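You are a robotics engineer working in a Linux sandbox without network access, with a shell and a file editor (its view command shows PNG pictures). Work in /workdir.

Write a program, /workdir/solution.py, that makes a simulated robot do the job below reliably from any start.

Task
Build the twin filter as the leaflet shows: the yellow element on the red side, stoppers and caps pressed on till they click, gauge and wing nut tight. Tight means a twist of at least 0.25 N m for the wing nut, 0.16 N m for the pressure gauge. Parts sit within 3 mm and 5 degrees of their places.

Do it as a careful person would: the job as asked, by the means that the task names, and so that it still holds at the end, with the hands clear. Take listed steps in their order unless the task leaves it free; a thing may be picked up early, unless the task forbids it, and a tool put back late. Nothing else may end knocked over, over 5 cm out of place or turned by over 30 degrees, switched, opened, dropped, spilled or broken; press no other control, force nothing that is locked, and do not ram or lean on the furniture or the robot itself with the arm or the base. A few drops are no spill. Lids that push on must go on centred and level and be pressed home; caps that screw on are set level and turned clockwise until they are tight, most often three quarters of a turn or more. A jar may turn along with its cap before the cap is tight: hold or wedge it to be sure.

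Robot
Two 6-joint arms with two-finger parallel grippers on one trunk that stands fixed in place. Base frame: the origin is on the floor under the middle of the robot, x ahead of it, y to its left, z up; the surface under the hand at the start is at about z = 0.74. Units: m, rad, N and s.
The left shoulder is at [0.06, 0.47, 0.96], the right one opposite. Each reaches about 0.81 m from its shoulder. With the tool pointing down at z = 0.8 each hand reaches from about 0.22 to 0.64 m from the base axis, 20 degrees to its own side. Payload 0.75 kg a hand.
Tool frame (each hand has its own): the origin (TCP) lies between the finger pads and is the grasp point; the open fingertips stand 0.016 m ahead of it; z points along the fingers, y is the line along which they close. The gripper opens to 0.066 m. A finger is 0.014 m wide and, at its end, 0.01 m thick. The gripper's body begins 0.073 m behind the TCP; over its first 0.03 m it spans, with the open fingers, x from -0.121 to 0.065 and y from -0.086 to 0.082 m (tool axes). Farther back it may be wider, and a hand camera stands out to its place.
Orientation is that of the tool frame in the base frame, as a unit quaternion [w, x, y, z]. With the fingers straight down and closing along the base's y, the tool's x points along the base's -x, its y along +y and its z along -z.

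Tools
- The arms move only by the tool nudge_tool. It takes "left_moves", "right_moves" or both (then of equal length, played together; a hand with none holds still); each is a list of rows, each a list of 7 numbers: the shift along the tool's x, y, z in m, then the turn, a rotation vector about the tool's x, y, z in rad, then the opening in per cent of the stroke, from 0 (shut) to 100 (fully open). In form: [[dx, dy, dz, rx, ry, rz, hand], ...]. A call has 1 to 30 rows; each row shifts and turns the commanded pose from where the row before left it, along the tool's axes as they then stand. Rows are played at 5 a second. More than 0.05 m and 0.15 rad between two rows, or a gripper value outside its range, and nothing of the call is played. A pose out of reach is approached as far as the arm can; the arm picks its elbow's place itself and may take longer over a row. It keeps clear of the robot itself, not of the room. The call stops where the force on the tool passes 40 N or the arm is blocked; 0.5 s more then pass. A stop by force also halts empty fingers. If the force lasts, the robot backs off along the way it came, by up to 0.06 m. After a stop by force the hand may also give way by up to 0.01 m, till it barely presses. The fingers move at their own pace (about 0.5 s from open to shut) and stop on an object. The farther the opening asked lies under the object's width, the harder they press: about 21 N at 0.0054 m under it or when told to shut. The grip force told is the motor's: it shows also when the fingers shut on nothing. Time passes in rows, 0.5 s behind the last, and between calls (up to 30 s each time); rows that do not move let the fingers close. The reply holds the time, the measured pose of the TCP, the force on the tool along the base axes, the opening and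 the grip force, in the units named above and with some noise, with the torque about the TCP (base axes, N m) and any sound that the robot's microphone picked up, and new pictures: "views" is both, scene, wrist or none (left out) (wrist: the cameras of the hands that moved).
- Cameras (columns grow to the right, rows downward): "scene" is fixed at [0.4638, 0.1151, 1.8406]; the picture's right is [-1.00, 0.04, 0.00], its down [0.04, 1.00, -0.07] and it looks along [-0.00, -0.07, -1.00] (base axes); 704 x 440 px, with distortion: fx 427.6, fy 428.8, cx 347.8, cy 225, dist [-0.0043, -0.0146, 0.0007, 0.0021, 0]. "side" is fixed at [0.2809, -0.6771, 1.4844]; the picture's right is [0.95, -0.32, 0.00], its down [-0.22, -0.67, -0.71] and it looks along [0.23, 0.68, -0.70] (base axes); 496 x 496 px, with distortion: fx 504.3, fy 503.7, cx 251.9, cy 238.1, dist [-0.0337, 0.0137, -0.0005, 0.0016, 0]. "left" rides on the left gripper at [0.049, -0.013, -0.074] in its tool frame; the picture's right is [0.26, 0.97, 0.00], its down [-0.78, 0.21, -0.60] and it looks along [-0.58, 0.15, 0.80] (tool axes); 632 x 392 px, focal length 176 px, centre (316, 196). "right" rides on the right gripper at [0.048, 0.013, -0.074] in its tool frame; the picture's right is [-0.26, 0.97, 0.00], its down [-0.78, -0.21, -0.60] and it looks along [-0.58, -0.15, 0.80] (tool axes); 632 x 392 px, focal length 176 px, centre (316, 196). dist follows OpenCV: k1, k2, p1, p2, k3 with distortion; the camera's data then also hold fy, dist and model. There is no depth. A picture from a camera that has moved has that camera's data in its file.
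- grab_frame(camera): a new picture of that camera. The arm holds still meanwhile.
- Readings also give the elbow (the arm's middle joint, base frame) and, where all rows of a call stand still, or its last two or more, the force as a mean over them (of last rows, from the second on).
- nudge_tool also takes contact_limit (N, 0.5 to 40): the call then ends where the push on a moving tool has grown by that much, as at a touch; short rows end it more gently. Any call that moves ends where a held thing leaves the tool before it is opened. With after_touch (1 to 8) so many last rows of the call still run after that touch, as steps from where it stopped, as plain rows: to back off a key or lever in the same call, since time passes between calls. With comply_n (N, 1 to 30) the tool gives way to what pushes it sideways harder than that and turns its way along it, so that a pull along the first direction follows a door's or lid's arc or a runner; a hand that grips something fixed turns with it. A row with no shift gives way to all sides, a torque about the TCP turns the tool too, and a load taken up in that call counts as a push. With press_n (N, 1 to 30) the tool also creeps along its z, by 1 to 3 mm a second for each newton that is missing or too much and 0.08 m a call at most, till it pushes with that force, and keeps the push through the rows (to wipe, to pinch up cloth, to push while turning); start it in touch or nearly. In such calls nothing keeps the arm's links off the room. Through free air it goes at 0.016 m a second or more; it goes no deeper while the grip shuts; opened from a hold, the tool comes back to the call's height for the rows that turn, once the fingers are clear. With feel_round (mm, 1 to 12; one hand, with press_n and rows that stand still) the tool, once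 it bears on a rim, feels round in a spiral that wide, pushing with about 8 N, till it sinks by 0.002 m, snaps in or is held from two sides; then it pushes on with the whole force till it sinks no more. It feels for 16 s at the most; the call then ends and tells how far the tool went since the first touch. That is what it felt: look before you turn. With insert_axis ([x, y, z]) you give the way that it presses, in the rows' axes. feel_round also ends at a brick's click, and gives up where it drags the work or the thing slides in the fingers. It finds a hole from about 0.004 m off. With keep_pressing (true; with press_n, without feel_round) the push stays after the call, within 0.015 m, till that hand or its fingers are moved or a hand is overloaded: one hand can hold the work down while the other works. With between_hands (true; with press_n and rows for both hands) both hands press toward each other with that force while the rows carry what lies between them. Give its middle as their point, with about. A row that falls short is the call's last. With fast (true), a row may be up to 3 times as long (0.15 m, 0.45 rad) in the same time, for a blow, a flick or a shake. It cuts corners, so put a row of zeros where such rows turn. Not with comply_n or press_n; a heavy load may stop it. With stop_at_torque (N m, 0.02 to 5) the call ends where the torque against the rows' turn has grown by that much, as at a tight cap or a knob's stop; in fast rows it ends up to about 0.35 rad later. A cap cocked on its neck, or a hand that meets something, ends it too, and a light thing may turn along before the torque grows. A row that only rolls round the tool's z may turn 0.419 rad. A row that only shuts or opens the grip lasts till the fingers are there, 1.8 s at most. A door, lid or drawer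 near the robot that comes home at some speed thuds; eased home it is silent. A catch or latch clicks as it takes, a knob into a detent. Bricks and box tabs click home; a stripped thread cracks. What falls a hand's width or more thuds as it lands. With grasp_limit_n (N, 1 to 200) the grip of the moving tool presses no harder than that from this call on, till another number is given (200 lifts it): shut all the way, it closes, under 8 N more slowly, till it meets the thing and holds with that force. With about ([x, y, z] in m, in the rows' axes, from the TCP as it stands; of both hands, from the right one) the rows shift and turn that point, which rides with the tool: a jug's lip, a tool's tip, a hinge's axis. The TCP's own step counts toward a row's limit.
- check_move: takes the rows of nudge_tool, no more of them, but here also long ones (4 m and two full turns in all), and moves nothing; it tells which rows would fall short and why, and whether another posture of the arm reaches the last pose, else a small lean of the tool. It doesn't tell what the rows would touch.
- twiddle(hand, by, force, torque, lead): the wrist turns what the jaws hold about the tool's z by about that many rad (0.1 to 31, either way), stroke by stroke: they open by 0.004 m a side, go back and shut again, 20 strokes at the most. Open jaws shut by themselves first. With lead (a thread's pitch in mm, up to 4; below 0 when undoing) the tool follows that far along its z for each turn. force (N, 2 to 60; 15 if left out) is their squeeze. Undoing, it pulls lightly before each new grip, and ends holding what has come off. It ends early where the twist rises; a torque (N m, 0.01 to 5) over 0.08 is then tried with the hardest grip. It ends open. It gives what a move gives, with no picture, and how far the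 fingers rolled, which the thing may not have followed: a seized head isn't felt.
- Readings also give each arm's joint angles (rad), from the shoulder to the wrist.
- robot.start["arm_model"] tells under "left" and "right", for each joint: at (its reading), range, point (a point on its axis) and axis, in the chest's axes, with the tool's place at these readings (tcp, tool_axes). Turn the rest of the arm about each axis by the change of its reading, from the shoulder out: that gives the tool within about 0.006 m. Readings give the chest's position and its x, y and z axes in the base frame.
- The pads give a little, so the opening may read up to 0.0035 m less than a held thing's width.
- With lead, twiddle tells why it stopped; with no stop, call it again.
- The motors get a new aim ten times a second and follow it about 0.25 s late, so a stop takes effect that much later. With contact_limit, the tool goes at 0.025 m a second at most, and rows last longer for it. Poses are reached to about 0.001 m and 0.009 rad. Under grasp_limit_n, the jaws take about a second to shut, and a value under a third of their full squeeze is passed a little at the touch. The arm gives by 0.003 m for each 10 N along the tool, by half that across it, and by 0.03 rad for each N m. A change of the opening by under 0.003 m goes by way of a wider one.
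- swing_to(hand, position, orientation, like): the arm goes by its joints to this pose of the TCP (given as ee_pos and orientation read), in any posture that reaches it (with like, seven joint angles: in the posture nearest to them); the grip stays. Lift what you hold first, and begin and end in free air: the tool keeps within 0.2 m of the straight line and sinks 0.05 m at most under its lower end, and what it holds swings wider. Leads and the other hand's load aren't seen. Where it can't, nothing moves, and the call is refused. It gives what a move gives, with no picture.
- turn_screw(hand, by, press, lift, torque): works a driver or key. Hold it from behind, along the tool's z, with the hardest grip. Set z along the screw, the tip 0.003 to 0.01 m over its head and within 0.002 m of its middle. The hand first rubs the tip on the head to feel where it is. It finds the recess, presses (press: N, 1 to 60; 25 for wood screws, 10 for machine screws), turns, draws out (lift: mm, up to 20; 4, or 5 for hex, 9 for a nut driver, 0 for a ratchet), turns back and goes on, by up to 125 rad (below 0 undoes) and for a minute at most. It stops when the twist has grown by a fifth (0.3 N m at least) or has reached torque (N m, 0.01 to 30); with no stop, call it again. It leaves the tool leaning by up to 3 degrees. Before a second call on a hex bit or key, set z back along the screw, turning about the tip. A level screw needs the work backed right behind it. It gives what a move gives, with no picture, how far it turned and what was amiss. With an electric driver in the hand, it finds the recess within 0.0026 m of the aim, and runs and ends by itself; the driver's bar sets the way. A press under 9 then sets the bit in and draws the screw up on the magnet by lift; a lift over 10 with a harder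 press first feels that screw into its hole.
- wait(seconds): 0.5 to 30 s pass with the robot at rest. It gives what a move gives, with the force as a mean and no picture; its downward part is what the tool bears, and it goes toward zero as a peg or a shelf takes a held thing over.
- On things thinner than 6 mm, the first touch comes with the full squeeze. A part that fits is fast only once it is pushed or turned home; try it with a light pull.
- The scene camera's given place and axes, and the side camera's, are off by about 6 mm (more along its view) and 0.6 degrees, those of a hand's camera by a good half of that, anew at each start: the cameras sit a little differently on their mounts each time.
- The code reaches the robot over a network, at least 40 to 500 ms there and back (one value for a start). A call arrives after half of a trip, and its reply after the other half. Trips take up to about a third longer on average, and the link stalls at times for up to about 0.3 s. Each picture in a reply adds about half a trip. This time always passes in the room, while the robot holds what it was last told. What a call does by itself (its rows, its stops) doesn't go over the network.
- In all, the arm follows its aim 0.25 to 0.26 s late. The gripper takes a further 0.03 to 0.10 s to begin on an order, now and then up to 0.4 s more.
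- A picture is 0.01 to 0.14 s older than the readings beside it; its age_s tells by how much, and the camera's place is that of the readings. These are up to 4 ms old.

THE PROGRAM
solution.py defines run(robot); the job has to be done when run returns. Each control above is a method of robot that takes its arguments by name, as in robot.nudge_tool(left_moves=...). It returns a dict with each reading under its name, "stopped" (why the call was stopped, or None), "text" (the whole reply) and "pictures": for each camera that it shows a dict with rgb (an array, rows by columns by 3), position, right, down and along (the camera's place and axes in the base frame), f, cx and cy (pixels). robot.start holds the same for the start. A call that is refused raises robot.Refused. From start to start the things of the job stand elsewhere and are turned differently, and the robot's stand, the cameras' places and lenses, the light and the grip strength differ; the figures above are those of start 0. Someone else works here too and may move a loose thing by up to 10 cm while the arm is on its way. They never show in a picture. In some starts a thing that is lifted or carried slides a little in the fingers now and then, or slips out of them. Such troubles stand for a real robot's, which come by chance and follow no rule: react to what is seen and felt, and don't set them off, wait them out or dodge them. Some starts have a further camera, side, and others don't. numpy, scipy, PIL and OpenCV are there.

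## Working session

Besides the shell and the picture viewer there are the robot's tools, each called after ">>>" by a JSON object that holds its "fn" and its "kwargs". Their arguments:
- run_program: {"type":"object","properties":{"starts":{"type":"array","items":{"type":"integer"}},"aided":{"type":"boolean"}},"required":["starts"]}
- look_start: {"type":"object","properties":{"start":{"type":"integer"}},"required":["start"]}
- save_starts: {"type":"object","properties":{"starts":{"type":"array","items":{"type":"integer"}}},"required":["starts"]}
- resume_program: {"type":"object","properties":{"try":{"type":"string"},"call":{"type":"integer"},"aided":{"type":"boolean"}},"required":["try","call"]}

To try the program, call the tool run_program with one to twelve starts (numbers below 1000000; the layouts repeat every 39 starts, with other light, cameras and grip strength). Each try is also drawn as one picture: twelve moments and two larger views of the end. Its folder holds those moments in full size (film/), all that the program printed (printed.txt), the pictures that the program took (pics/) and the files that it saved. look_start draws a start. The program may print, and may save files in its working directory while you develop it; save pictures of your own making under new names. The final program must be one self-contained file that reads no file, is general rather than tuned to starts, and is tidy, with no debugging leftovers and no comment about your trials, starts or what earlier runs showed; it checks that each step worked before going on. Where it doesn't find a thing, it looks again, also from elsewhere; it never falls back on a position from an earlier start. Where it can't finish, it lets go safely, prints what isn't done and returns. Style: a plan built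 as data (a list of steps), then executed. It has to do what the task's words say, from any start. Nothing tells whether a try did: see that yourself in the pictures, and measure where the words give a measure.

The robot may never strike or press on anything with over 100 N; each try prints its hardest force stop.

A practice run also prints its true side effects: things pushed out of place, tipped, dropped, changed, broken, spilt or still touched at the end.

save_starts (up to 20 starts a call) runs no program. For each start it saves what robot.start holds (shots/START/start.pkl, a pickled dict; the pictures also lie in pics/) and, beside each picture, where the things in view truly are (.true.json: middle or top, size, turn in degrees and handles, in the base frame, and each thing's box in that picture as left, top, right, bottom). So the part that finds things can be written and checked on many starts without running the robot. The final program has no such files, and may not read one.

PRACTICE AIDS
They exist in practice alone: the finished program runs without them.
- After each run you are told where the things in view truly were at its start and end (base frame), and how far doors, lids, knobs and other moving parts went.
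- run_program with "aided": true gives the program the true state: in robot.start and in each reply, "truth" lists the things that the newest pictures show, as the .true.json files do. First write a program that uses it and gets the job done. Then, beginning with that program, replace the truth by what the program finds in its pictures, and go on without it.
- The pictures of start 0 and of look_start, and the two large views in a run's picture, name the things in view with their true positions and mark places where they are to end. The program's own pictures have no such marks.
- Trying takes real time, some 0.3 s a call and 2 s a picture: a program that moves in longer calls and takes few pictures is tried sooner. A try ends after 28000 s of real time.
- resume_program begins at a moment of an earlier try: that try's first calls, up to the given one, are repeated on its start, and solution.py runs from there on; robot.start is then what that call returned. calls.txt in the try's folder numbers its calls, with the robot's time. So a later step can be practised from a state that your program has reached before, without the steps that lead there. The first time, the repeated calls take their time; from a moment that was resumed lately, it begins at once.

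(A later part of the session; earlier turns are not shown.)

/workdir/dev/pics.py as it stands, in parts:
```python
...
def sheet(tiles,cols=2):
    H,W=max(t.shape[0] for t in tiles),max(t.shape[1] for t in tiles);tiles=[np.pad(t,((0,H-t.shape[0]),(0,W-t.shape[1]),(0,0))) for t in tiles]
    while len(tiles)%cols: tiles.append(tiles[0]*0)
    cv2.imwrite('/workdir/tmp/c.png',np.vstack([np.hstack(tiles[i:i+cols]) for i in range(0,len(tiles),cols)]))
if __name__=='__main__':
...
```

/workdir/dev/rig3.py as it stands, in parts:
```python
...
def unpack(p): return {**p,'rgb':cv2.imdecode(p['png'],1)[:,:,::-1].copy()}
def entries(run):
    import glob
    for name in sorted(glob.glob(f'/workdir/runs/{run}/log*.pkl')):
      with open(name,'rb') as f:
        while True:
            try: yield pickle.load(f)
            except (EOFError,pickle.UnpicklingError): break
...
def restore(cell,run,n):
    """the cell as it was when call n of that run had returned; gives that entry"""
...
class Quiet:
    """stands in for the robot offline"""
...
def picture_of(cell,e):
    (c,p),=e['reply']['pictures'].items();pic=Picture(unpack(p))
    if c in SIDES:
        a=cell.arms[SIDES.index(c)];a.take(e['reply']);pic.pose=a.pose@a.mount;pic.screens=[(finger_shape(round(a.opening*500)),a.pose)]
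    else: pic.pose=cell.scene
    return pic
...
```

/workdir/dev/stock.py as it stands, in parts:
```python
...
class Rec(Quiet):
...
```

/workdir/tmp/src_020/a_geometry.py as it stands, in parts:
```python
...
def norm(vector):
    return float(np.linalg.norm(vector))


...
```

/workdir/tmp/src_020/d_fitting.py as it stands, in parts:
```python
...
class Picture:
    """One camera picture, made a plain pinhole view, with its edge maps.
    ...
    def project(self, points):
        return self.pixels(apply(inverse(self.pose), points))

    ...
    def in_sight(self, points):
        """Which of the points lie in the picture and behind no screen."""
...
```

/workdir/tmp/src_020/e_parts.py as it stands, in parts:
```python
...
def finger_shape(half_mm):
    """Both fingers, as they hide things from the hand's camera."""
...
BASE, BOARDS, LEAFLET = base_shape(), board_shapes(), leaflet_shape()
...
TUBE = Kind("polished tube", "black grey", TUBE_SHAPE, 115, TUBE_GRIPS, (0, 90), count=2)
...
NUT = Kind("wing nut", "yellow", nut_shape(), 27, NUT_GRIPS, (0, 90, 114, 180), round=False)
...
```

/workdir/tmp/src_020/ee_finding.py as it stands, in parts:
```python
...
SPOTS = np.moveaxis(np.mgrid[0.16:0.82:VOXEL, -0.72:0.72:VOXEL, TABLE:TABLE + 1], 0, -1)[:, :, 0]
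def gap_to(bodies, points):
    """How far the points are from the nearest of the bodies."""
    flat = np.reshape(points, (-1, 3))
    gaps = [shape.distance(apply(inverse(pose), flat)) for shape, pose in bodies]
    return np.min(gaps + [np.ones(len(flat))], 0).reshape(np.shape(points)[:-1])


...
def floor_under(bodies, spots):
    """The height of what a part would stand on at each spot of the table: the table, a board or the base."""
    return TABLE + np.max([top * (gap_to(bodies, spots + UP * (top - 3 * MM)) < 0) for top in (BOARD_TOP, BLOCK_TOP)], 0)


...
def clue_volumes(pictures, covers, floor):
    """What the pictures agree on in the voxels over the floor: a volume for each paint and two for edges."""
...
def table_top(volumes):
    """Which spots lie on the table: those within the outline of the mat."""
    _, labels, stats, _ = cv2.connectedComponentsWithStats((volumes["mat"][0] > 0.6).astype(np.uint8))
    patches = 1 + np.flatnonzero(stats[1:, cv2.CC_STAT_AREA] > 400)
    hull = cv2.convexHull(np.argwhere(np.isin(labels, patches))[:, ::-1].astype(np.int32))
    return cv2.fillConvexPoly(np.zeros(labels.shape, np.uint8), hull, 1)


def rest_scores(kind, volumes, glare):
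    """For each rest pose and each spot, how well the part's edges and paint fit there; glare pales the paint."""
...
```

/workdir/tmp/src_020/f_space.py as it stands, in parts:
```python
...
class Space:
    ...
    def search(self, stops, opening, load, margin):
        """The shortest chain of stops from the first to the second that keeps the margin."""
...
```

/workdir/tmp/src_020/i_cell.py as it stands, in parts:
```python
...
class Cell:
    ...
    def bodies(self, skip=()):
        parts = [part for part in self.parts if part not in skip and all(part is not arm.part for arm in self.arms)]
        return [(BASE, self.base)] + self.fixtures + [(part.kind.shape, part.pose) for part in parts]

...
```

```bash
cd /workdir; cat dev/rig3.py; cat tmp/a16.py tmp/a10.py tmp/a20.py dev/stock.py; cat dev/stub.py dev/stub_drop.py; ls runs | tail -30
```

```text
"""development rig for the whole job: logging proxy, truth comparison, resume"""
import sys; sys.path[:0]=['/workdir/dev','/workdir/src']
import os
os.environ.setdefault('OPENBLAS_NUM_THREADS','1')
import builtins,pickle,time,traceback
import numpy as np
builtins.tw=lambda x:np.r_[x[:3]*1e3,x[3:]*180/np.pi].round(1)
import l_job
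from l_job import *
np.set_printoptions(precision=1,suppress=True,linewidth=200)
ALL=KINDS+(EDGEWISE_YOKE,)
K={k.name:k for k in KINDS}
def truth_pose(t): return frame([t['centre'][0],t['centre'][1],t['foot_top_z'][0]],rot_z(t['yaw']*DEG))
def unpack(p): return {**p,'rgb':cv2.imdecode(p['png'],1)[:,:,::-1].copy()}
def entries(run):
    import glob
    for name in sorted(glob.glob(f'/workdir/runs/{run}/log*.pkl')):
      with open(name,'rb') as f:
        while True:
            try: yield pickle.load(f)
            except (EOFError,pickle.UnpicklingError): break
def snapshot(cell):
    ix=lambda p:next((i for i,q in enumerate(cell.parts) if q is p),None)
    return dict(early=getattr(cell.earlier,'n',None),base=cell.base,parts=[(ALL.index(p.kind),p.pose,p.cov,p.step and PLAN.index(p.step),p.on_base,p.done,p.doubted) for p in cell.parts],
      **{a.side:dict(read=a.read,off=a.offsets,mount=a.mount,root=a.linkage.root,cmd=a.command,sense=a.sense,op=a.opening,jaws=a.jaws,held=a.held,grasp=a.grasp,part=a.part and ix(a.part),play=(a.play.terms.copy(),a.play.cov.astype(np.float32))) for a in cell.arms})
def statics(cell):
    c=cell.calibration
    return dict(fix=[((LEAFLET,*BOARDS).index(s),T) for s,T in cell.fixtures],scene=cell.scene,table=cell.table,cal=(c.first,c.values,c.cov,[(cell.arms.index(v[0]),*v[1:]) for v in c.views]))
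EARLY={}
def restore(cell,run,n):
    """the cell as it was when call n of that run had returned; gives that entry"""
    for e in entries(run):
        if e['n']==n: break
    cell.handled=set(KINDS) if e['n']>70 else set()
    for x in entries(run):
        if x['n']==(e['ctx'].get('early') or EARLY.get(run,-1)): cell.earlier=Picture(unpack(x['reply']['pictures']['scene']))
        if x['n']>=n: break
    x=e['ctx'];S=pickle.load(open(f'/workdir/runs/{run}/state.pkl','rb'))
    cell.fixtures=[((LEAFLET,*BOARDS)[i],T) for i,T in S['fix']];cell.base=x['base'];cell.scene=S['scene'];cell.table=S['table']
    c=cell.calibration=Calibration(cell.arms,S['cal'][0]);c.values,c.cov=S['cal'][1:3];c.views=[(cell.arms[v[0]],*v[1:]) for v in S['cal'][3]]
    cell.parts=[Part(ALL[k],P,cov,None if s is None else PLAN[s],*r) for k,P,cov,s,*r in x['parts']]
    for a in cell.arms:
        d=x[a.side];a.offsets,a.mount,a.linkage,a.command,a.sense,a.jaws,a.held,a.grasp=d['off'],d['mount'],Linkage(d['root']),d['cmd'],d['sense'],d['jaws'],d['held'],d['grasp']
        a.part=None if d['part'] is None else cell.parts[d['part']];a.play.terms,a.play.cov=d['play'][0],d['play'][1].astype(float)
        a.read,a.opening=d['read'],d['op']
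        if a.side+'_opening' in e['reply']: a.take(e['reply'])
    return e
class Quiet:
    """stands in for the robot offline"""
    def __init__(s,start): s.start=start
    def __getattr__(s,k): return print if k=='say' else (lambda *a,**k:None)
def offline(run,n):
    job=Job(Quiet(next(entries(run))['reply']));e=restore(job.cell,run,n);return job,e
def picture_of(cell,e):
    (c,p),=e['reply']['pictures'].items();pic=Picture(unpack(p))
    if c in SIDES:
        a=cell.arms[SIDES.index(c)];a.take(e['reply']);pic.pose=a.pose@a.mount;pic.screens=[(finger_shape(round(a.opening*500)),a.pose)]
    else: pic.pose=cell.scene
    return pic
class Proxy:
    def __init__(s,robot,first=0):
        s._r=robot;s.start=robot.start;s.Refused=robot.Refused;s.n=first;s.f=open('log.pkl','wb');s.t=open('log.txt','w');s.cell=None;s.label='';s.now=robot.start.get('t',0)
        s.truth=[];s.tb=None;s._truth(robot.start);s._dump('start',{},robot.start);s.cpu=time.process_time()
    def _truth(s,r):
        if r.get('truth'):
            s.truth=r['truth'];s.tb=next((t for t in s.truth if t['name']=='filter base'),s.tb)
    def _dump(s,name,k,r):
        r=dict(r)
        if 'pictures' in r: r['pictures']={c:{**{a:b for a,b in p.items() if a!='rgb'},'png':cv2.imencode('.png',np.ascontiguousarray(p['rgb'][:,:,::-1]))[1]} for c,p in r['pictures'].items()}
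        pickle.dump(dict(n=s.n,call=name,args=k,reply=r,tag=s.label,ctx=snapshot(s.cell) if s.cell else {}),s.f);s.f.flush()
        if s.f.tell()>33e6: s.f=open('log%05d.pkl'%s.n,'wb')
    troubles=0;most=14
    def say(s,*a):
        print(f'[{s.n} {s.now:.0f}s]',*a,file=s.t,flush=True)
        s.troubles+=str(a[0]).startswith('TROUBLE')
        if s.troubles==s.most: s.troubles+=1;raise RuntimeError('too many troubles')
    def job(s,job): s.cell=job.cell
    def tag(s,name): s.label=name
    def near_truth(s,part):
        """the true part of that name nearest to this one: miss in mm (cell frame), tilt"""
        if not s.truth: return ''
        shift=s.cell.base[:3,3]-truth_pose(s.tb)[:3,3];c=apply(part.pose,UP*part.kind.height*MM/2)
        d=[((np.array(t['centre'])+shift-c)*1e3,t) for t in s.truth if t['name']==part.kind.name]
        if not d: return 'true: not in view'
        m,t=min(d,key=lambda x:norm(x[0]));return f"true-est {m.round(0)} tilt {t['tilt']:.0f}"+(' WRONG' if norm(m)>10 else '')
    def found(s,merit,part,take,least):
        if take or merit>0.6 and least<.6: s.say('  found' if take else '  skip',part.kind.name,'%.2f'%merit,(part.middle*1e3).round(),'tilt %.0f'%(tilt(part.pose)/DEG),s.near_truth(part))
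    def gone(s,part,fit):
        if fit.score<.4 and fit.count>.3*len(part.kind.shape.points): s.say('  weak',part.kind.name,'%.2f %d/%d'%(fit.score,fit.count,len(part.kind.shape.points)),part.step and 'fitted',s.near_truth(part))
    def stock(s):
        s.label='';s.say('STOCK missing',[k.name for k in s.cell.missing()]);s.surveyed()
    def surveyed(s): pickle.dump(statics(s.cell),open('state.pkl','wb'))
    def move(s,step,m): s.say('MOVE',step.name,'|',m.arm and m.arm.side,m.part and m.part.kind.name,'cost %.1f'%m.cost,'' if m.place is None else ('to',(m.place[:2,3]*1e3).round()),'cpu %.0f'%(time.process_time()-s.cpu))
    def on_base(s,kind,place):
        if not s.truth: return ''
        B=truth_pose(s.tb);c=[(apply(inverse(B),t['centre'])*1e3-np.array(place)-(0,0,kind.height/2),t) for t in s.truth if t['name']==kind.name]
        if not c: return 'not in view'
        d,t=min(c,key=lambda x:norm(x[0]));return f"true {d.round(1)} tilt {t['tilt']:.0f}"
    def done(s,step): s.say('DONE',step.name,s.on_base(step.kind,step.place),s.tb and (s.tb['centre'][:2],s.tb['yaw']))
    def __getattr__(s,name):
        fn=getattr(s._r,name)
        def call(**k):
            r=fn(**k);s.n+=1;s.now=r.get('t',s.now);s._truth(r);s._dump(name,k,r)
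            ex=[l for l in r['text'].split('\n') if not l.startswith(('left_','right_','chest','t:','stops so far','truth')) and 'joints allow' not in l and name!='grab_frame']
            if ex: s.say('TEXT',[e[:200] for e in ex])
            return r
        return call
def hand_log(hand,seat,what):
    a=hand.arm;now=a.pose@a.held;r=hand.cell.robot;extra=''
    if what=='hover':
        st=[st for st in PLAN if st.kind is a.part.kind];st=min(st,key=lambda st:norm((hand.cell.base@st.seat-seat)[:3,3]));extra=r.on_base(st.kind,st.place)
    hand.say('   ',what,((inverse(seat)@now)[:3,3]*1e3).round(1),'tilt %.1f'%(norm(turn_between(now[:3,2],seat[:3,2]))/DEG),'F',np.round(a.reply[a.side+'_contact_force']),'op %.1f'%(a.opening*1e3),extra)
Hand.log=hand_log
_look_down=Cell.look_down
def look_down(cell):
    p=_look_down(cell);p.n=cell.robot.n;return p
Cell.look_down=look_down
def serial(fn):
    import fcntl,ctypes,gc
    def call(*a,**k):
        with open('/tmp/rig3.lock%d'%(os.getpid()%2),'w') as f:
            try: return fn(*a,**k)
            finally: gc.collect();ctypes.CDLL(None).malloc_trim(0)
    return call
def main(robot,resume=None):
    Cell.sort_out=serial(Cell.sort_out)
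    P=Proxy(robot,resume[1] if resume else 0)
    if resume:
        def survey(cell): restore(cell,*resume)
        Cell.survey=survey
    try: l_job.run(P)
    except BaseException:
        P.say('CRASH',traceback.format_exc());raise
    import resource;P.say('END cpu %.0f rss %.0f'%(time.process_time()-P.cpu,resource.getrusage(0).ru_maxrss/1e3))
def harness(seed,chance=.36,most=7):
    """drops parts on purpose and leaves out most of the screwing, to practise the recovery"""
    rng=np.random.default_rng(seed);state=dict(plan=None,count=0);pick,follow=Hand.pick,Arm.follow
    def new_pick(hand,part,*a):
        state['plan']=None
        if state['count']<most and rng.random()<chance: state['plan']='lift' if rng.random()<.3 else 'go'
        pick(hand,part,*a)
    def new_follow(arm,path,*a,**k):
        if arm.part and not arm.part.step and sys._getframe(1).f_code.co_name==state['plan']:
            how=state['plan'];state['plan']=None;state['count']+=1
            follow(arm,path[:rng.integers(1,len(path)+1)])
            arm.robot.say('DROP',how,arm.part.kind.name,((arm.pose@arm.held)[:3,3]*1e3).round())
            arm.jaws=min(STROKE,arm.opening+.005);arm.stay(3);arm.jaws=0.;arm.stay(4)
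            raise Lost('dropped on purpose')
        follow(arm,path,*a,**k)
    def screw(job,part,hand=None):
        part.done=True
        if hand: hand.withdraw(part)
    Hand.pick,Arm.follow,Job.screw,Proxy.most=new_pick,new_follow,screw,22
import sys; sys.path[:0]=['/workdir/dev']
from stock import *
run,name=sys.argv[1:3];P=np.array(sys.argv[3:6],float)*1e-3
class R2(Rec):
    def found(s,merit,part,take,least):
        if name in part.kind.name: print('%.2f'%merit,(part.middle*1e3).round(),'tilt %.0f'%(tilt(part.pose)/DEG),take,least)
import stock;stock.Rec=R2
job,R,pics,t=stock.redo(run,0);tiles=[]
for p in pics:
    u,v=p.project(P).round().astype(int)
    if 0<u<p.width and 0<v<p.height:
        im=cv2.copyMakeBorder(p.rgb,60,60,60,60,0)[v:v+120,u:u+120];tiles.append(cv2.resize(im,None,fx=2,fy=2,interpolation=cv2.INTER_CUBIC))
cv2.imwrite('/workdir/tmp/c_%s.png'%name,np.hstack(tiles)[:,:,::-1])
"""redo first stock takings, compare with what the run found"""
import sys,re; sys.path[:0]=['/workdir/dev']
from stock import *
for run in sys.argv[1:]:
    job,R,_,t=redo(run,0);old=[]
    for l in open(f'/workdir/runs/{run}/log.txt'):
        if 'STOCK' in l: break
        m=re.search(r'found (.*) (\d\.\d\d) \[(.*?)\] tilt (\d+)',l)
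        if m: old.append((m[1],np.array(m[3].split(),float),int(m[4])))
    diff=[o for o in R.out if not any(n==o[0] and norm(p-o[2])<4 and abs(ti-int(o[3][5:]))<8 for n,p,ti in old)]
    print(run,'%.0fs'%t,len(old),len(R.out),[k.name for k in job.cell.missing()],diff,[x for x in old if any(d[0]==x[0] for d in diff)],flush=True)
import sys,glob,os,re; sys.path[:0]=['/workdir/dev']
from rig3 import *
for d in sorted(glob.glob('/workdir/runs/'+sys.argv[1]+'_*')):
    run=os.path.basename(d);marks={}
    for l in open(d+'/log.txt'):
        m=re.match(r'\[(\d+) .* MOVE (.*?) \|',l)
        if m: marks[int(m[1])]=next(s.kind.name.split()[-1] for s in PLAN if s.name==m[2])
    out=[];last=None;name=''
    for e in entries(run):
        if e['n'] in marks:
            B=e['ctx']['base']
            if last is not None:
                t=tw(offset(last,B))
                if norm(t[:2])>2.5 or abs(t[5])>1.5: out.append('%s(%.0f,%.0f,%.0f°)'%(name,t[0],t[1],t[5]))
            last,name=B,marks[e['n']]
    t=tw(offset(last,e['ctx']['base']));out.append('%s(%.0f,%.0f,%.0f°)'%(name,t[0],t[1],t[5]))
    print(run,*out,flush=True)
"""python dev/stock.py run[:k] ... : redo the k-th stock taking offline"""
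from rig3 import *
def stocks(run):
    G=[];cur=[]
    for e in entries(run):
        if e['tag'] in('overview','scene2') and e['reply'].get('pictures'):
            cur.append(e)
            if e['tag']=='scene2': G.append(cur);cur=[]
    return G
class Rec(Quiet):
    def __init__(s,start,truth,tb): s.start=start;s.truth=truth;s.tb=tb;s.out=[]
    near_truth=Proxy.near_truth
    def found(s,merit,part,take,least):
        if take: s.out.append((part.kind.name,'%.2f'%merit,(part.middle*1e3).round().tolist(),'tilt %.0f'%(tilt(part.pose)/DEG),s.near_truth(part)))
def redo(run,k=0):
    E=stocks(run)[k];truth=E[-1]['reply'].get('truth') or [];tb=next((t for t in truth if t['name']=='filter base'),None)
    R=Rec(next(entries(run))['reply'],truth,tb);job=Job(R);R.cell=job.cell;restore(job.cell,run,E[-1]['n'])
    pics=[picture_of(job.cell,e) for e in E];t=time.process_time();job.cell.sort_out(pics);return job,R,pics,time.process_time()-t
if __name__=='__main__':
    for a in sys.argv[1:]:
        run,_,k=a.partition(':');job,R,_,t=redo(run,int(k or 0))
        print(a,'%.0fs'%t,'missing',[k.name for k in job.cell.missing()],'least %s'%min([o[1] for o in R.out]+['9']))
        for o in R.out:
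            if 'WRONG' in o[-1] or 'yoke' in o[0] or k: print('   ',*o)
import sys; sys.path[:0]=['/workdir/dev','/workdir/src']
import rig3
def run(robot): rig3.main(robot)
import sys; sys.path[:0]=['/workdir/dev','/workdir/src']
import rig3
def run(robot):
    rig3.harness(int(abs(robot.start['left_ee_pos'][0])*1e4)+int(abs(robot.start['right_ee_pos'][1])*1e4))
    rig3.main(robot)
018_start42
018_start43
018_start45
018_start49
018_start50
018_start52
018_start53
018_start78
019_start15
019_start17
019_start19
019_start20
019_start21
019_start22
019_start23
019_start25
019_start26
019_start28
020_start69
020_start70
021_start102
021_start146
021_start41
021_start57
021_start71
021_start72
021_start73
021_start75
021_start77
021_start87
```

```bash
cd /workdir; cat tmp/a17.py; ls runs | awk -F_ '{print $1}' | uniq -c; du -sh runs; df -h /workdir | tail -1; for r in runs/01[5-9]_* runs/021_*; do [ -f $r/log.txt ] && echo "$(basename $r) $(grep -m1 STOCK $r/log.txt) $(awk '/STOCK/{exit} /found/{print}' $r/log.txt | sed -E 's/.*found (.*) ([0-9]\.[0-9]+) .*/\2 \1/' | sort -n | head -2 | tr '\n' ';')"; done
```

```text
import sys; sys.path[:0]=['/workdir/dev']
from stock import *
import stock
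run='019_start26';job,R,pics,t=stock.redo(run,0);c=job.cell
fixed=[(BASE,c.base)]+c.fixtures[1:];covers=[b for b in c.bodies() if b[0] not in BOARDS];fl=floor_under(fixed,SPOTS)
V=clue_volumes(pics,covers,fl);P=np.array([.462,-.332,.74]);near=np.linalg.norm(SPOTS-P,axis=2)<.01
def show(S,name):
    B=S.max(0)*(gap_to([(BASE,c.base),c.fixtures[0]],SPOTS+UP*4*MM)>5*MM);o=[]
    for _ in range(5):
        s=SPOTS[np.unravel_index(B.argmax(),B.shape)];o.append(('%.2f'%B.max(),(s[:2]*1e3).round().tolist()));B[np.linalg.norm(SPOTS-s,axis=2)<.025]=0
    print(name,'true %.2f'%S[:,near].max(),o)
show(rest_scores(NUT,V,False),'plain');show(rest_scores(NUT,V,True),'glare')
W=dict(V);W['yellow']=V['yellow']+(V['wood']+V['grey'])*(fl<TABLE+MM)*(gap_to(fixed,SPOTS+UP*4*MM)>.012)+V['grey']*(fl>TABLE+MM);show(rest_scores(NUT,W,False),'mixed')
pose=shifted(resting(NUT,0,0),P);v=c.views(pics,NUT.shape,pose);f=fit_resting(NUT,v,[shifted(resting(NUT,0,y),P) for y in np.arange(0,3.1,.3)],False);print(f.score,f.count,f.pose[:3,3],tilt(f.pose))
      1 003
      2 005
      3 006
      2 007
      4 008
      3 009
      5 010
      8 011
      4 012
     10 013
      7 014
      5 015
      8 016
      1 017
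     10 018
     10 019
      2 020
     10 021
6.5G	runs
/dev/vda        252G  8.2G   74G  10% /
015_start1 [59 202s] STOCK missing [] 0.80 wing nut;0.85 polished tube;
015_start18 [60 203s] STOCK missing [] 0.81 wing nut;0.85 polished tube;
015_start29 [57 177s] STOCK missing [] 0.80 wing nut;0.82 polished tube;
015_start35 [60 195s] STOCK missing [] 0.79 polished tube;0.84 polished tube;
015_start6 [59 180s] STOCK missing [] 0.77 wing nut;0.82 polished tube;
016_start44 [56 181s] STOCK missing [] 0.85 wing nut;0.89 polished tube;
016_start46 [59 179s] STOCK missing [] 0.88 polished tube;0.89 wing nut;
016_start47 [60 194s] STOCK missing [] 0.85 polished tube;0.87 wing nut;
016_start48 [58 180s] STOCK missing [] 0.86 polished tube;0.88 wing nut;
016_start55 [57 176s] STOCK missing [] 0.88 polished tube;0.89 polished tube;
016_start63 [59 180s] STOCK missing [] 0.86 wing nut;0.89 polished tube;
016_start68 [55 178s] STOCK missing [] 0.78 wing nut;0.83 polished tube;
016_start76 [59 186s] STOCK missing [] 0.80 blue port cap;0.85 wing nut;
017_start68 [55 180s] STOCK missing [] 0.79 wing nut;0.84 polished tube;
018_start107 [60 201s] STOCK missing [] 0.75 wing nut;0.91 polished tube;
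018_start40 [59 196s] STOCK missing [] 0.83 wing nut;0.90 polished tube;
018_start42 [57 165s] STOCK missing [] 0.75 wing nut;0.78 polished tube;
018_start43 [56 186s] STOCK missing [] 0.84 wing nut;0.88 polished tube;
018_start45 [60 192s] STOCK missing [] 0.86 polished tube;0.87 polished tube;
018_start49 [58 192s] STOCK missing [] 0.82 wing nut;0.91 polished tube;
018_start50 [57 179s] STOCK missing [] 0.82 polished tube;0.85 polished tube;
018_start52 [58 184s] STOCK missing [] 0.73 polished tube;0.82 polished tube;
018_start53 [60 195s] STOCK missing [] 0.85 polished tube;0.85 wing nut;
018_start78 [59 188s] STOCK missing [] 0.81 polished tube;0.82 wing nut;
019_start15 [57 172s] STOCK missing [] 0.84 polished tube;0.87 polished tube;
019_start17 [59 204s] STOCK missing [] 0.81 wing nut;0.85 polished tube;
019_start19 [57 170s] STOCK missing ['polished tube'] 0.76 polished tube;0.87 wing nut;
019_start20 [59 183s] STOCK missing [] 0.78 wing nut;0.80 polished tube;
019_start21 [56 183s] STOCK missing [] 0.75 polished tube;0.75 wing nut;
019_start22 [58 194s] STOCK missing [] 0.87 polished tube;0.89 wing nut;
019_start23 [58 180s] STOCK missing [] 0.82 wing nut;0.92 polished tube;
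019_start25 [57 177s] STOCK missing [] 0.83 polished tube;0.83 wing nut;
019_start26 [58 198s] STOCK missing ['wing nut'] 0.95 polished tube;0.97 tube lid;
019_start28 [58 190s] STOCK missing [] 0.89 polished tube;0.89 wing nut;
021_start102 [61 201s] STOCK missing ['polished tube'] 0.87 wing nut;1.04 seal ring;
021_start146 [56 181s] STOCK missing [] 0.82 polished tube;0.84 wing nut;
021_start41 [61 198s] STOCK missing [] 0.80 wing nut;0.89 polished tube;
021_start57 [56 174s] STOCK missing [] 0.89 wing nut;0.90 polished tube;
021_start71 [60 193s] STOCK missing [] 0.81 polished tube;0.82 polished tube;
021_start72 [59 189s] STOCK missing [] 0.63 wing nut;0.86 polished tube;
021_start73 [61 208s] STOCK missing [] 0.78 polished tube;0.80 wing nut;
021_start75 [58 176s] STOCK missing [] 0.77 polished tube;0.83 polished tube;
021_start77 [58 189s] STOCK missing [] 0.78 polished tube;0.82 wing nut;
021_start87 [58 172s] STOCK missing [] 0.85 polished tube;0.85 wing nut;
```

```bash
cd /workdir/dev; cat > ../tmp/b1.py <<'E'
"""cache the first stock-taking's pictures and where the parts were"""
import sys,re,glob,os; sys.path[:0]=['/workdir/dev']
from stock import *
os.makedirs('/workdir/tmp/st',exist_ok=True)
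for d in sorted(glob.glob('/workdir/runs/01[5689]_*')+glob.glob('/workdir/runs/021_*')+glob.glob('/workdir/runs/02[2-9]_*')):
    run=os.path.basename(d)
    if os.path.exists(f'/workdir/tmp/st/{run}.pkl') or not os.path.exists(d+'/log.txt'): continue
    cur=[]
    for e in entries(run):
        if e['tag'] in('overview','scene2') and e['reply'].get('pictures'):
            cur.append(e)
            if e['tag']=='scene2': break
    job=Job(Quiet(next(entries(run))['reply']));restore(job.cell,run,cur[-1]['n']);c=job.cell
    P=[]
    for e in cur:
        pic=picture_of(c,e);(cam,p),=e['reply']['pictures'].items()
        P.append((p,pic.pose,[(round(c.arms[SIDES.index(cam)].opening*500),s[1]) for s in pic.screens]))
    old=[]
    for l in open(d+'/log.txt'):
        if 'STOCK' in l: break
        m=re.search(r'found (.*) (\d\.\d\d) \[(.*?)\] tilt (\d+)',l)
        if m: old.append((m[1],np.array(m[3].split(),float),int(m[4]),float(m[2])))
    pickle.dump(dict(start=next(entries(run))['reply'],pics=P,base=c.base,fix=[T for _,T in c.fixtures],old=old),open(f'/workdir/tmp/st/{run}.pkl','wb'))
E
time python ../tmp/b1.py; ls ../tmp/st | wc -l; grep -n "polished tube 0\|wing nut 0" ../runs/019_start19/log.txt ../runs/021_start102/log.txt ../runs/021_start72/log.txt ../runs/019_start26/log.txt | cut -c1-170 | head -30
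```

```text
0
../runs/019_start19/log.txt:30:[57 170s]   found wing nut 0.87 [ 541. -312.  753.] tilt 1 true-est [-0.  0.  0.] tilt 0
../runs/019_start19/log.txt:31:[57 170s]   found polished tube 0.76 [503. 349. 797.] tilt 0 true-est [-1.  1.  1.] tilt 0
../runs/019_start19/log.txt:132:[317 1040s]   found polished tube 0.59 [419. 283. 775.] tilt 91 true-est [84. 67. 22.] tilt 0 WRONG
../runs/019_start19/log.txt:136:[334 1114s]   weak polished tube 0.21 565/310 None true-est [84. 67. 22.] tilt 0 WRONG
../runs/019_start19/log.txt:137:[334 1114s]   found polished tube 0.66 [335. 214. 780.] tilt 111 true-est [168. 135.  17.] tilt 0 WRONG
../runs/019_start19/log.txt:141:[350 1185s]   weak polished tube 0.26 705/310 None true-est [168. 135.  17.] tilt 0 WRONG
../runs/021_start102/log.txt:30:[61 201s]   found wing nut 0.87 [ 389. -567.  753.] tilt 1 
../runs/021_start102/log.txt:541:[615 1295s]   found polished tube 0.73 [ 607. -213.  797.] tilt 0 
../runs/021_start102/log.txt:554:[648 1410s]   found polished tube 0.93 [ 604. -289.  765.] tilt 91 
../runs/021_start102/log.txt:555:[648 1410s]   found polished tube 0.83 [ 601. -101.  797.] tilt 0 
../runs/021_start72/log.txt:30:[59 189s]   found polished tube 0.88 [610.  37. 797.] tilt 0 
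../runs/021_start72/log.txt:31:[59 189s]   found polished tube 0.86 [637. 167. 797.] tilt 0 
../runs/021_start72/log.txt:32:[59 189s]   found wing nut 0.63 [301. 332. 758.] tilt 113 
../runs/021_start72/log.txt:400:[553 1033s]   weak wing nut 0.28 114/212 None 
../runs/021_start72/log.txt:814:[998 1904s]   found wing nut 0.86 [505. -97. 754.] tilt 1 
../runs/019_start26/log.txt:31:[58 198s]   found polished tube 0.95 [ 592. -120.  797.] tilt 0 true-est [-0. -2.  0.] tilt 0
../runs/019_start26/log.txt:46:[96 332s]   found wing nut 0.85 [286. -27. 788.] tilt 140 true-est [ 174. -306.  -35.] tilt 0 WRONG
../runs/019_start26/log.txt:173:[217 585s]   weak wing nut 0.25 117/212 None true-est [ 173. -305.  -35.] tilt 0 WRONG
../runs/019_start26/log.txt:176:[235 647s]   weak wing nut 0.26 549/212 None true-est [ 174. -305.  -35.] tilt 0 WRONG
../runs/019_start26/log.txt:191:[271 765s]   found wing nut 0.80 [375.  85. 798.] tilt 167 true-est [  84. -418.  -46.] tilt 0 WRONG
../runs/019_start26/log.txt:196:[273 801s]   weak wing nut 0.13 109/212 None true-est [  84. -418.  -46.] tilt 0 WRONG
../runs/019_start26/log.txt:674:[782 1865s]   found wing nut 0.79 [ 462. -332.  753.] tilt 1 true-est [-2. -1.  0.] tilt 0Traceback (most recent call last):
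  File "/workdir/dev/../tmp/b1.py", line 13, in <module>
    job=Job(Quiet(next(entries(run))['reply']));restore(job.cell,run,cur[-1]['n']);c=job.cell
                  ~~~~^^^^^^^^^^^^^^
StopIteration

real	0m1.375s
user	0m1.165s
sys	0m0.169s
```

```bash
cd /workdir/dev; ls ../runs/015_start1 | head; sed -i "s/if os.path.exists(f'\/workdir\/tmp\/st\/{run}.pkl') or not os.path.exists(d+'\/log.txt'): continue/if os.path.exists(f'\/workdir\/tmp\/st\/{run}.pkl') or not glob.glob(d+'\/log*.pkl'): continue/" ../tmp/b1.py; time python ../tmp/b1.py; ls ../tmp/st | wc -l
```

```text
calls.txt
film.png
log.txt
printed.txt
solution.py
state.pkl
30
real	0m10.523s
user	0m8.446s
sys	0m1.752s
```

```bash
cd /workdir/dev; ls ../tmp/st | tr '\n' ' '; ls ../runs/016_start44 | head -20 | tr '\n' ' '; cat > ../tmp/b2.py <<'E'
import sys,glob,os; sys.path[:0]=['/workdir/dev']
from stock import *
import ee_finding as F
FIXED={'021_start72':{'wing nut':[(505,-97,754)]},'021_start102':{'polished tube':[(607,-213,797),(601,-101,797)]},'019_start26':{'wing nut':[(462,-332,753)]}}
def load(run,R=None):
    D=pickle.load(open(f'/workdir/tmp/st/{run}.pkl','rb'));R=R or Rec(D['start'],[],None);job=Job(R);c=R.cell=job.cell
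    c.base=D['base'];c.fixtures=list(zip((LEAFLET,*BOARDS),D['fix']));pics=[]
    for p,pose,scr in D['pics']:
        pic=Picture(unpack(p));pic.pose=pose;pic.screens=[(finger_shape(h),T) for h,T in scr];pics.append(pic)
    true={}
    for n,p,ti,m in D['old']: true.setdefault(n,[]).append(p)
    true.update({k:[np.array(x,float) for x in v] for k,v in FIXED.get(run,{}).items()})
    return c,pics,true
RUNS=sorted(os.path.basename(f)[:-4] for f in glob.glob('/workdir/tmp/st/*.pkl'))
def volumes(c,pics):
    fixed=[(BASE,c.base)]+c.fixtures[1:];covers=[b for b in c.bodies() if b[0] not in BOARDS];fl=floor_under(fixed,SPOTS)
    allowed=gap_to([(BASE,c.base),c.fixtures[0]],SPOTS+UP*4*MM)>5*MM
    V=F.clue_volumes(pics,covers,fl);return V,allowed*cv2.dilate(F.table_top(V),np.ones((3,3)))
def ranks(S,mask,kind,true,show=False):
    B=S.max(0)*mask;peaks=[]
    for _ in range(14):
        s=SPOTS[np.unravel_index(B.argmax(),B.shape)];peaks.append((B.max(),s[:2]*1e3));B[np.linalg.norm(SPOTS-s,axis=2)<max(.025,.8*kind.shape.reach)]=0
    if show: print([('%.2f'%v,p.round().tolist()) for v,p in peaks])
    out=[]
    for t in true:
        r=next((i for i,(v,p) in enumerate(peaks) if norm(p-t[:2])<14),None)
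        out.append('%s:%.2f'%(r,(S.max(0)*mask)[np.linalg.norm(SPOTS[...,:2]*1e3-t[:2],axis=2)<10].max()))
    false=next((v for v,p in peaks if all(norm(p-t[:2])>=14 for t in true)),0)
    return ' '.join(out)+' /%.2f'%false
if __name__=='__main__':
    for run in sys.argv[1:] or RUNS:
        c,pics,true=load(run);V,mask=volumes(c,pics)
        print(run,*['| %s %s'%(k.name.split()[-1],ranks(F.rest_scores(k,V,False),mask,k,true.get(k.name,[]),len(sys.argv)>1)) for k in (TUBE,NUT)],flush=True)
E
time python ../tmp/b2.py
```

```text
018_start107.pkl 018_start40.pkl 018_start42.pkl 018_start43.pkl 018_start45.pkl 018_start49.pkl 018_start50.pkl 018_start52.pkl 018_start53.pkl 018_start78.pkl 019_start15.pkl 019_start17.pkl 019_start19.pkl 019_start20.pkl 019_start21.pkl 019_start22.pkl 019_start23.pkl 019_start25.pkl 019_start26.pkl 019_start28.pkl 021_start102.pkl 021_start146.pkl 021_start41.pkl 021_start57.pkl 021_start71.pkl 021_start72.pkl 021_start73.pkl 021_start75.pkl 021_start77.pkl 021_start87.pkl calls.txt film.png log.txt printed.txt solution.py state.pkl 018_start107 | tube 1:0.74 0:0.74 /0.49 | nut 2:0.28 /0.45
018_start40 | tube 1:0.69 0:0.69 /0.65 | nut 3:0.36 /0.50
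018_start42 | tube 0:0.69 1:0.58 /0.44 | nut 1:0.41 /0.45
018_start43 | tube 1:0.66 0:0.70 /0.50 | nut 1:0.42 /0.52
018_start45 | tube 0:0.68 1:0.67 /0.51 | nut 0:0.50 /0.48
018_start49 | tube 0:0.76 1:0.71 /0.61 | nut 1:0.26 /0.39
018_start50 | tube 0:0.62 1:0.61 /0.51 | nut 1:0.48 /0.50
018_start52 | tube 0:0.62 4:0.48 /0.62 | nut 0:0.52 /0.46
018_start53 | tube 0:0.64 1:0.62 /0.51 | nut 2:0.28 /0.47
018_start78 | tube 0:0.70 1:0.67 /0.56 | nut 2:0.43 /0.54
019_start15 | tube 0:0.71 1:0.69 /0.53 | nut 0:0.45 /0.41
019_start17 | tube 2:0.67 0:0.71 /0.69 | nut 1:0.36 /0.49
019_start19 | tube 0:0.61 /0.53 | nut 1:0.50 /0.52
019_start20 | tube 0:0.67 1:0.65 /0.60 | nut 1:0.33 /0.46
019_start21 | tube 0:0.66 1:0.61 /0.52 | nut 2:0.40 /0.53
019_start22 | tube 1:0.65 0:0.68 /0.49 | nut 1:0.34 /0.50
019_start23 | tube 1:0.72 0:0.76 /0.61 | nut 3:0.29 /0.49
019_start25 | tube 0:0.69 1:0.61 /0.55 | nut 2:0.26 /0.54
019_start26 | tube 1:0.78 0:0.80 /0.55 | nut None:0.09 /0.52
019_start28 | tube 0:0.70 2:0.60 /0.61 | nut 3:0.40 /0.68
021_start102 | tube None:0.31 None:0.32 /0.50 | nut 1:0.45 /0.51
021_start146 | tube 1:0.67 0:0.68 /0.44 | nut 1:0.44 /0.47
021_start41 | tube 0:0.72 1:0.70 /0.64 | nut 1:0.36 /0.45
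021_start57 | tube 0:0.76 1:0.74 /0.60 | nut 1:0.45 /0.50
021_start71 | tube 3:0.56 0:0.64 /0.58 | nut 1:0.41 /0.57
021_start72 | tube 0:0.66 1:0.64 /0.56 | nut 5:0.26 /0.49
021_start73 | tube 0:0.66 1:0.59 /0.48 | nut 1:0.33 /0.55
021_start75 | tube 0:0.66 1:0.54 /0.54 | nut 1:0.36 /0.61
021_start77 | tube 1:0.68 2:0.55 /0.77 | nut 1:0.34 /0.47
021_start87 | tube 0:0.74 2:0.62 /0.69 | nut 2:0.41 /0.53
real	4m6.451s
user	4m1.165s
sys	0m2.012s
```

```bash
cd /workdir/dev; cat > ../tmp/b3.py <<'E'
import sys; sys.path[:0]=['/workdir/tmp']
from b2 import *
name=sys.argv[1];rows=[]
for a in sys.argv[2:]:
    run,_,k=a.partition(':');c,pics,true=load(run);P=true[name][int(k or 0)]*1e-3;tiles=[];R=K[name].shape.reach*1.5
    for p in pics:
        u,v=p.project(P).round().astype(int);d=norm(p.pose[:3,3]-P)
        if 0<u<p.width and 0<v<p.height and p.in_sight(P[None])[0]:
            h=int(max(10,R/d*p.focal[0]));im=cv2.copyMakeBorder(p.rgb,h,h,h,h,0)[v:v+2*h,u:u+2*h];tiles.append((h,cv2.resize(im,(170,170),interpolation=cv2.INTER_CUBIC)))
    tiles=[t for _,t in sorted(tiles,key=lambda t:-t[0])][:6];tiles+=[np.zeros((170,170,3),np.uint8)]*(6-len(tiles));row=np.hstack(tiles).copy();cv2.putText(row,run,(3,12),0,.4,(255,0,0));rows.append(row)
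cv2.imwrite('/workdir/tmp/c.png',np.vstack(rows)[:,:,::-1])
E
python ../tmp/b3.py "wing nut" 018_start107 018_start49 019_start25 021_start72 019_start26 018_start45
```

```text
(no output)
```

View /workdir/tmp/c.png

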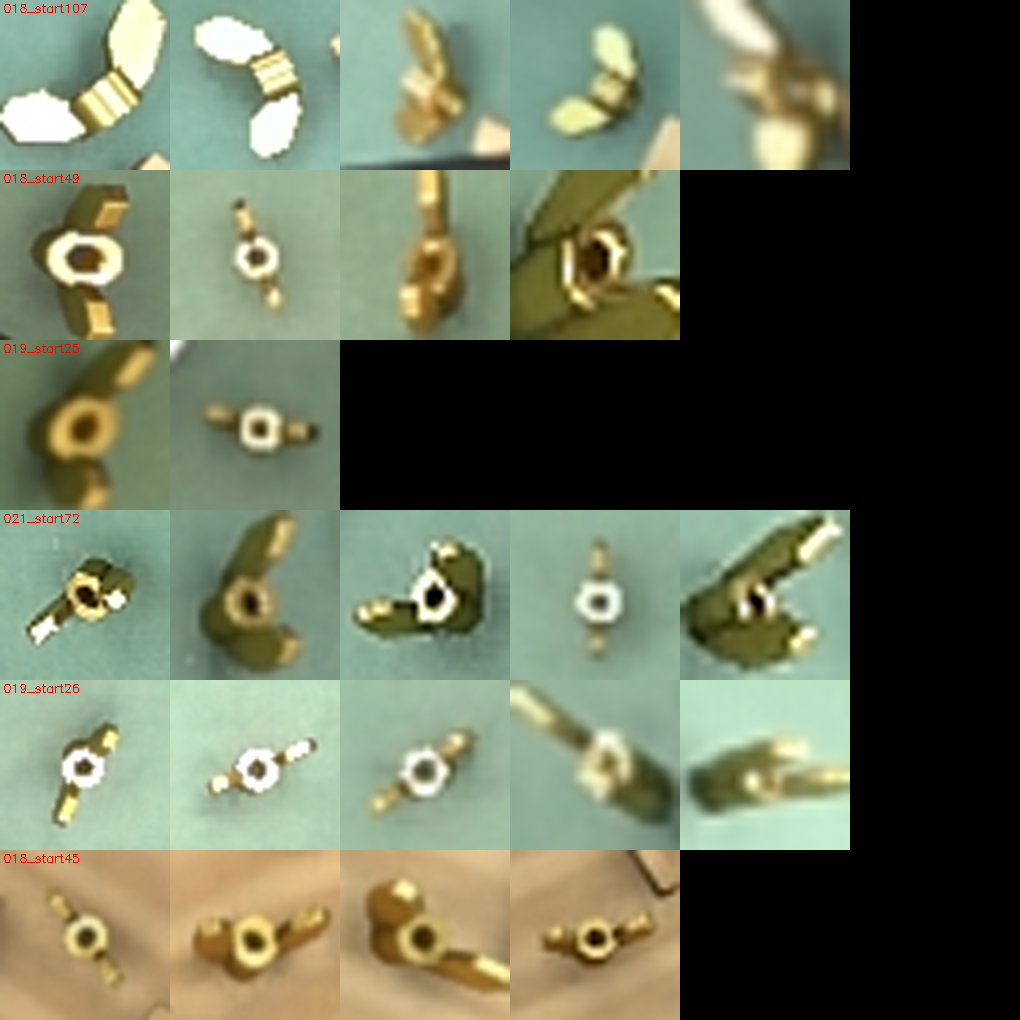

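```bash
cd /workdir/dev; python ../tmp/b3.py "polished tube" 021_start102:0 021_start102:1 018_start52:1 021_start71:0 021_start75:1 018_start107:0
```

```text
(no output)
```

View /workdir/tmp/c.png

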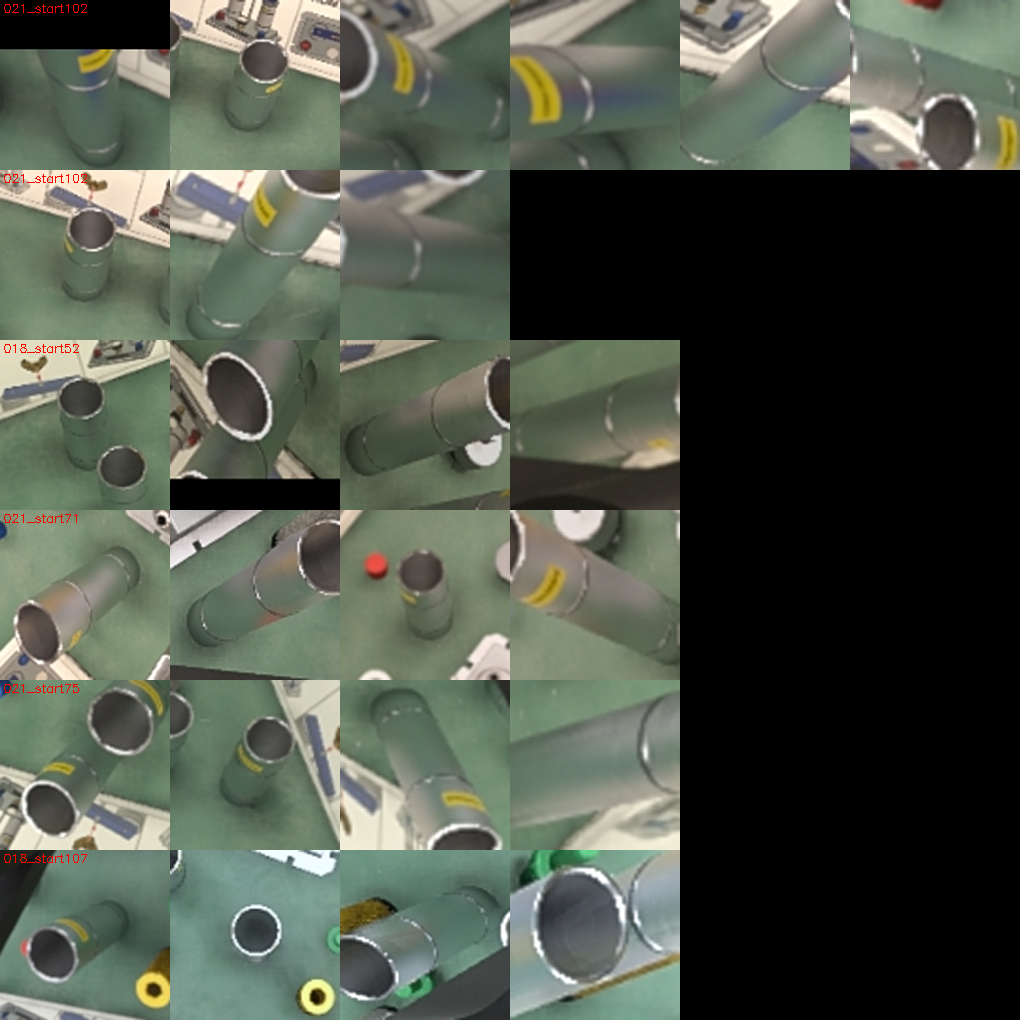

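```bash
cd /workdir/dev; cat > ../tmp/b4.py <<'E'
import sys; sys.path[:0]=['/workdir/tmp']
from b2 import *
F.PALETTE['yellow']+=[(55,58,20),(80,84,32),(112,114,52)]
half=int(sys.argv[1])
for run in RUNS[half::2]:
    c,pics,true=load(run)
    fixed=[(BASE,c.base)]+c.fixtures[1:];fl=floor_under(fixed,SPOTS)
    allowed=gap_to([(BASE,c.base),c.fixtures[0]],SPOTS+UP*4*MM)>5*MM
    V=F.clue_volumes(pics,[(BASE,c.base)],fl);mask=allowed*cv2.dilate(F.table_top(V),np.ones((3,3)))
    print(run,*['| %s %s'%(k.name.split()[-1],ranks(F.rest_scores(k,V,False),mask,k,true.get(k.name,[]))) for k in (TUBE,NUT,YELLOW_ELEMENT,WHITE_ELEMENT)],flush=True)
E
(python ../tmp/b4.py 0 > ../tmp/o0.txt & python ../tmp/b4.py 1 > ../tmp/o1.txt; wait); sort ../tmp/o0.txt ../tmp/o1.txt
```

```text
018_start107 | tube 0:0.74 1:0.74 /0.49 | nut 1:0.39 /0.48 | element 0:0.95 /0.25 | element 0:0.90 /0.54
018_start40 | tube 0:0.69 1:0.68 /0.65 | nut 3:0.36 /0.51 | element 0:0.79 /0.35 | element 0:0.81 /0.47
018_start42 | tube 0:0.68 1:0.58 /0.44 | nut 1:0.42 /0.47 | element 0:0.76 /0.33 | element 0:0.82 /0.45
018_start43 | tube 1:0.66 0:0.70 /0.50 | nut 1:0.42 /0.53 | element 0:0.93 /0.28 | element 0:0.83 /0.50
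018_start45 | tube 0:0.67 1:0.63 /0.51 | nut 0:0.50 /0.49 | element 0:0.95 /0.29 | element 0:0.83 /0.45
018_start49 | tube 0:0.76 1:0.71 /0.59 | nut 1:0.31 /0.39 | element 0:0.69 /0.22 | element 0:0.77 /0.66
018_start50 | tube 1:0.61 0:0.61 /0.51 | nut 0:0.58 /0.50 | element 0:0.92 /0.31 | element 0:0.90 /0.50
018_start52 | tube 0:0.63 3:0.58 /0.62 | nut 0:0.55 /0.47 | element 0:0.98 /0.25 | element 0:0.83 /0.50
018_start53 | tube 0:0.64 1:0.61 /0.51 | nut 1:0.33 /0.48 | element 0:0.82 /0.25 | element 0:0.90 /0.58
018_start78 | tube 0:0.67 1:0.67 /0.56 | nut 2:0.43 /0.55 | element 0:0.89 /0.43 | element 0:0.88 /0.46
019_start15 | tube 0:0.71 1:0.68 /0.53 | nut 0:0.48 /0.43 | element 0:0.96 /0.25 | element 0:0.89 /0.45
019_start17 | tube 2:0.67 0:0.71 /0.69 | nut 1:0.44 /0.50 | element 0:0.83 /0.23 | element 0:0.82 /0.50
019_start19 | tube 0:0.61 /0.57 | nut 0:0.57 /0.52 | element 0:0.93 /0.31 | element 0:0.86 /0.54
019_start20 | tube 0:0.64 1:0.64 /0.59 | nut 2:0.33 /0.47 | element 0:0.75 /0.25 | element 0:0.77 /0.65
019_start21 | tube 0:0.65 1:0.61 /0.52 | nut 2:0.40 /0.52 | element 0:0.92 /0.28 | element 0:0.88 /0.48
019_start22 | tube 1:0.65 0:0.68 /0.49 | nut 2:0.39 /0.50 | element 0:0.83 /0.27 | element 0:0.81 /0.60
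019_start23 | tube 1:0.72 0:0.76 /0.61 | nut 1:0.42 /0.51 | element 0:0.97 /0.28 | element 0:0.86 /0.54
019_start25 | tube 0:0.69 1:0.62 /0.55 | nut 4:0.31 /0.54 | element 0:0.87 /0.30 | element 0:0.85 /0.51
019_start26 | tube 1:0.79 0:0.80 /0.54 | nut 7:0.20 /0.53 | element 0:0.82 /0.33 | element 0:0.86 /0.51
019_start28 | tube 0:0.70 2:0.60 /0.61 | nut 2:0.44 /0.72 | element 0:0.93 /0.40 | element 0:0.80 /0.44
021_start102 | tube 0:0.56 1:0.56 /0.50 | nut 0:0.52 /0.52 | element 0:0.85 /0.31 | element 0:0.90 /0.46
021_start146 | tube 1:0.67 0:0.69 /0.44 | nut 0:0.50 /0.48 | element 0:0.98 /0.37 | element 0:0.88 /0.44
021_start41 | tube 0:0.72 1:0.70 /0.63 | nut 1:0.38 /0.46 | element 0:0.93 /0.24 | element 0:0.85 /0.54
021_start57 | tube 0:0.74 1:0.74 /0.58 | nut 1:0.45 /0.50 | element 0:1.00 /0.22 | element 0:0.86 /0.38
021_start71 | tube 3:0.56 0:0.64 /0.58 | nut 1:0.46 /0.59 | element 0:0.99 /0.29 | element 0:0.82 /0.51
021_start72 | tube 0:0.65 1:0.63 /0.54 | nut 4:0.30 /0.53 | element 0:0.88 /0.32 | element 0:0.84 /0.52
021_start73 | tube 0:0.66 1:0.59 /0.48 | nut 1:0.40 /0.56 | element 0:0.95 /0.28 | element 0:0.90 /0.45
021_start75 | tube 0:0.66 1:0.65 /0.54 | nut 2:0.41 /0.62 | element 0:0.99 /0.30 | element 0:0.83 /0.50
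021_start77 | tube 1:0.69 2:0.66 /0.77 | nut 1:0.39 /0.48 | element 0:0.80 /0.23 | element 0:0.84 /0.49
021_start87 | tube 0:0.74 2:0.62 /0.69 | nut 2:0.43 /0.52 | element 0:0.85 /0.37 | element 0:0.77 /0.54
```

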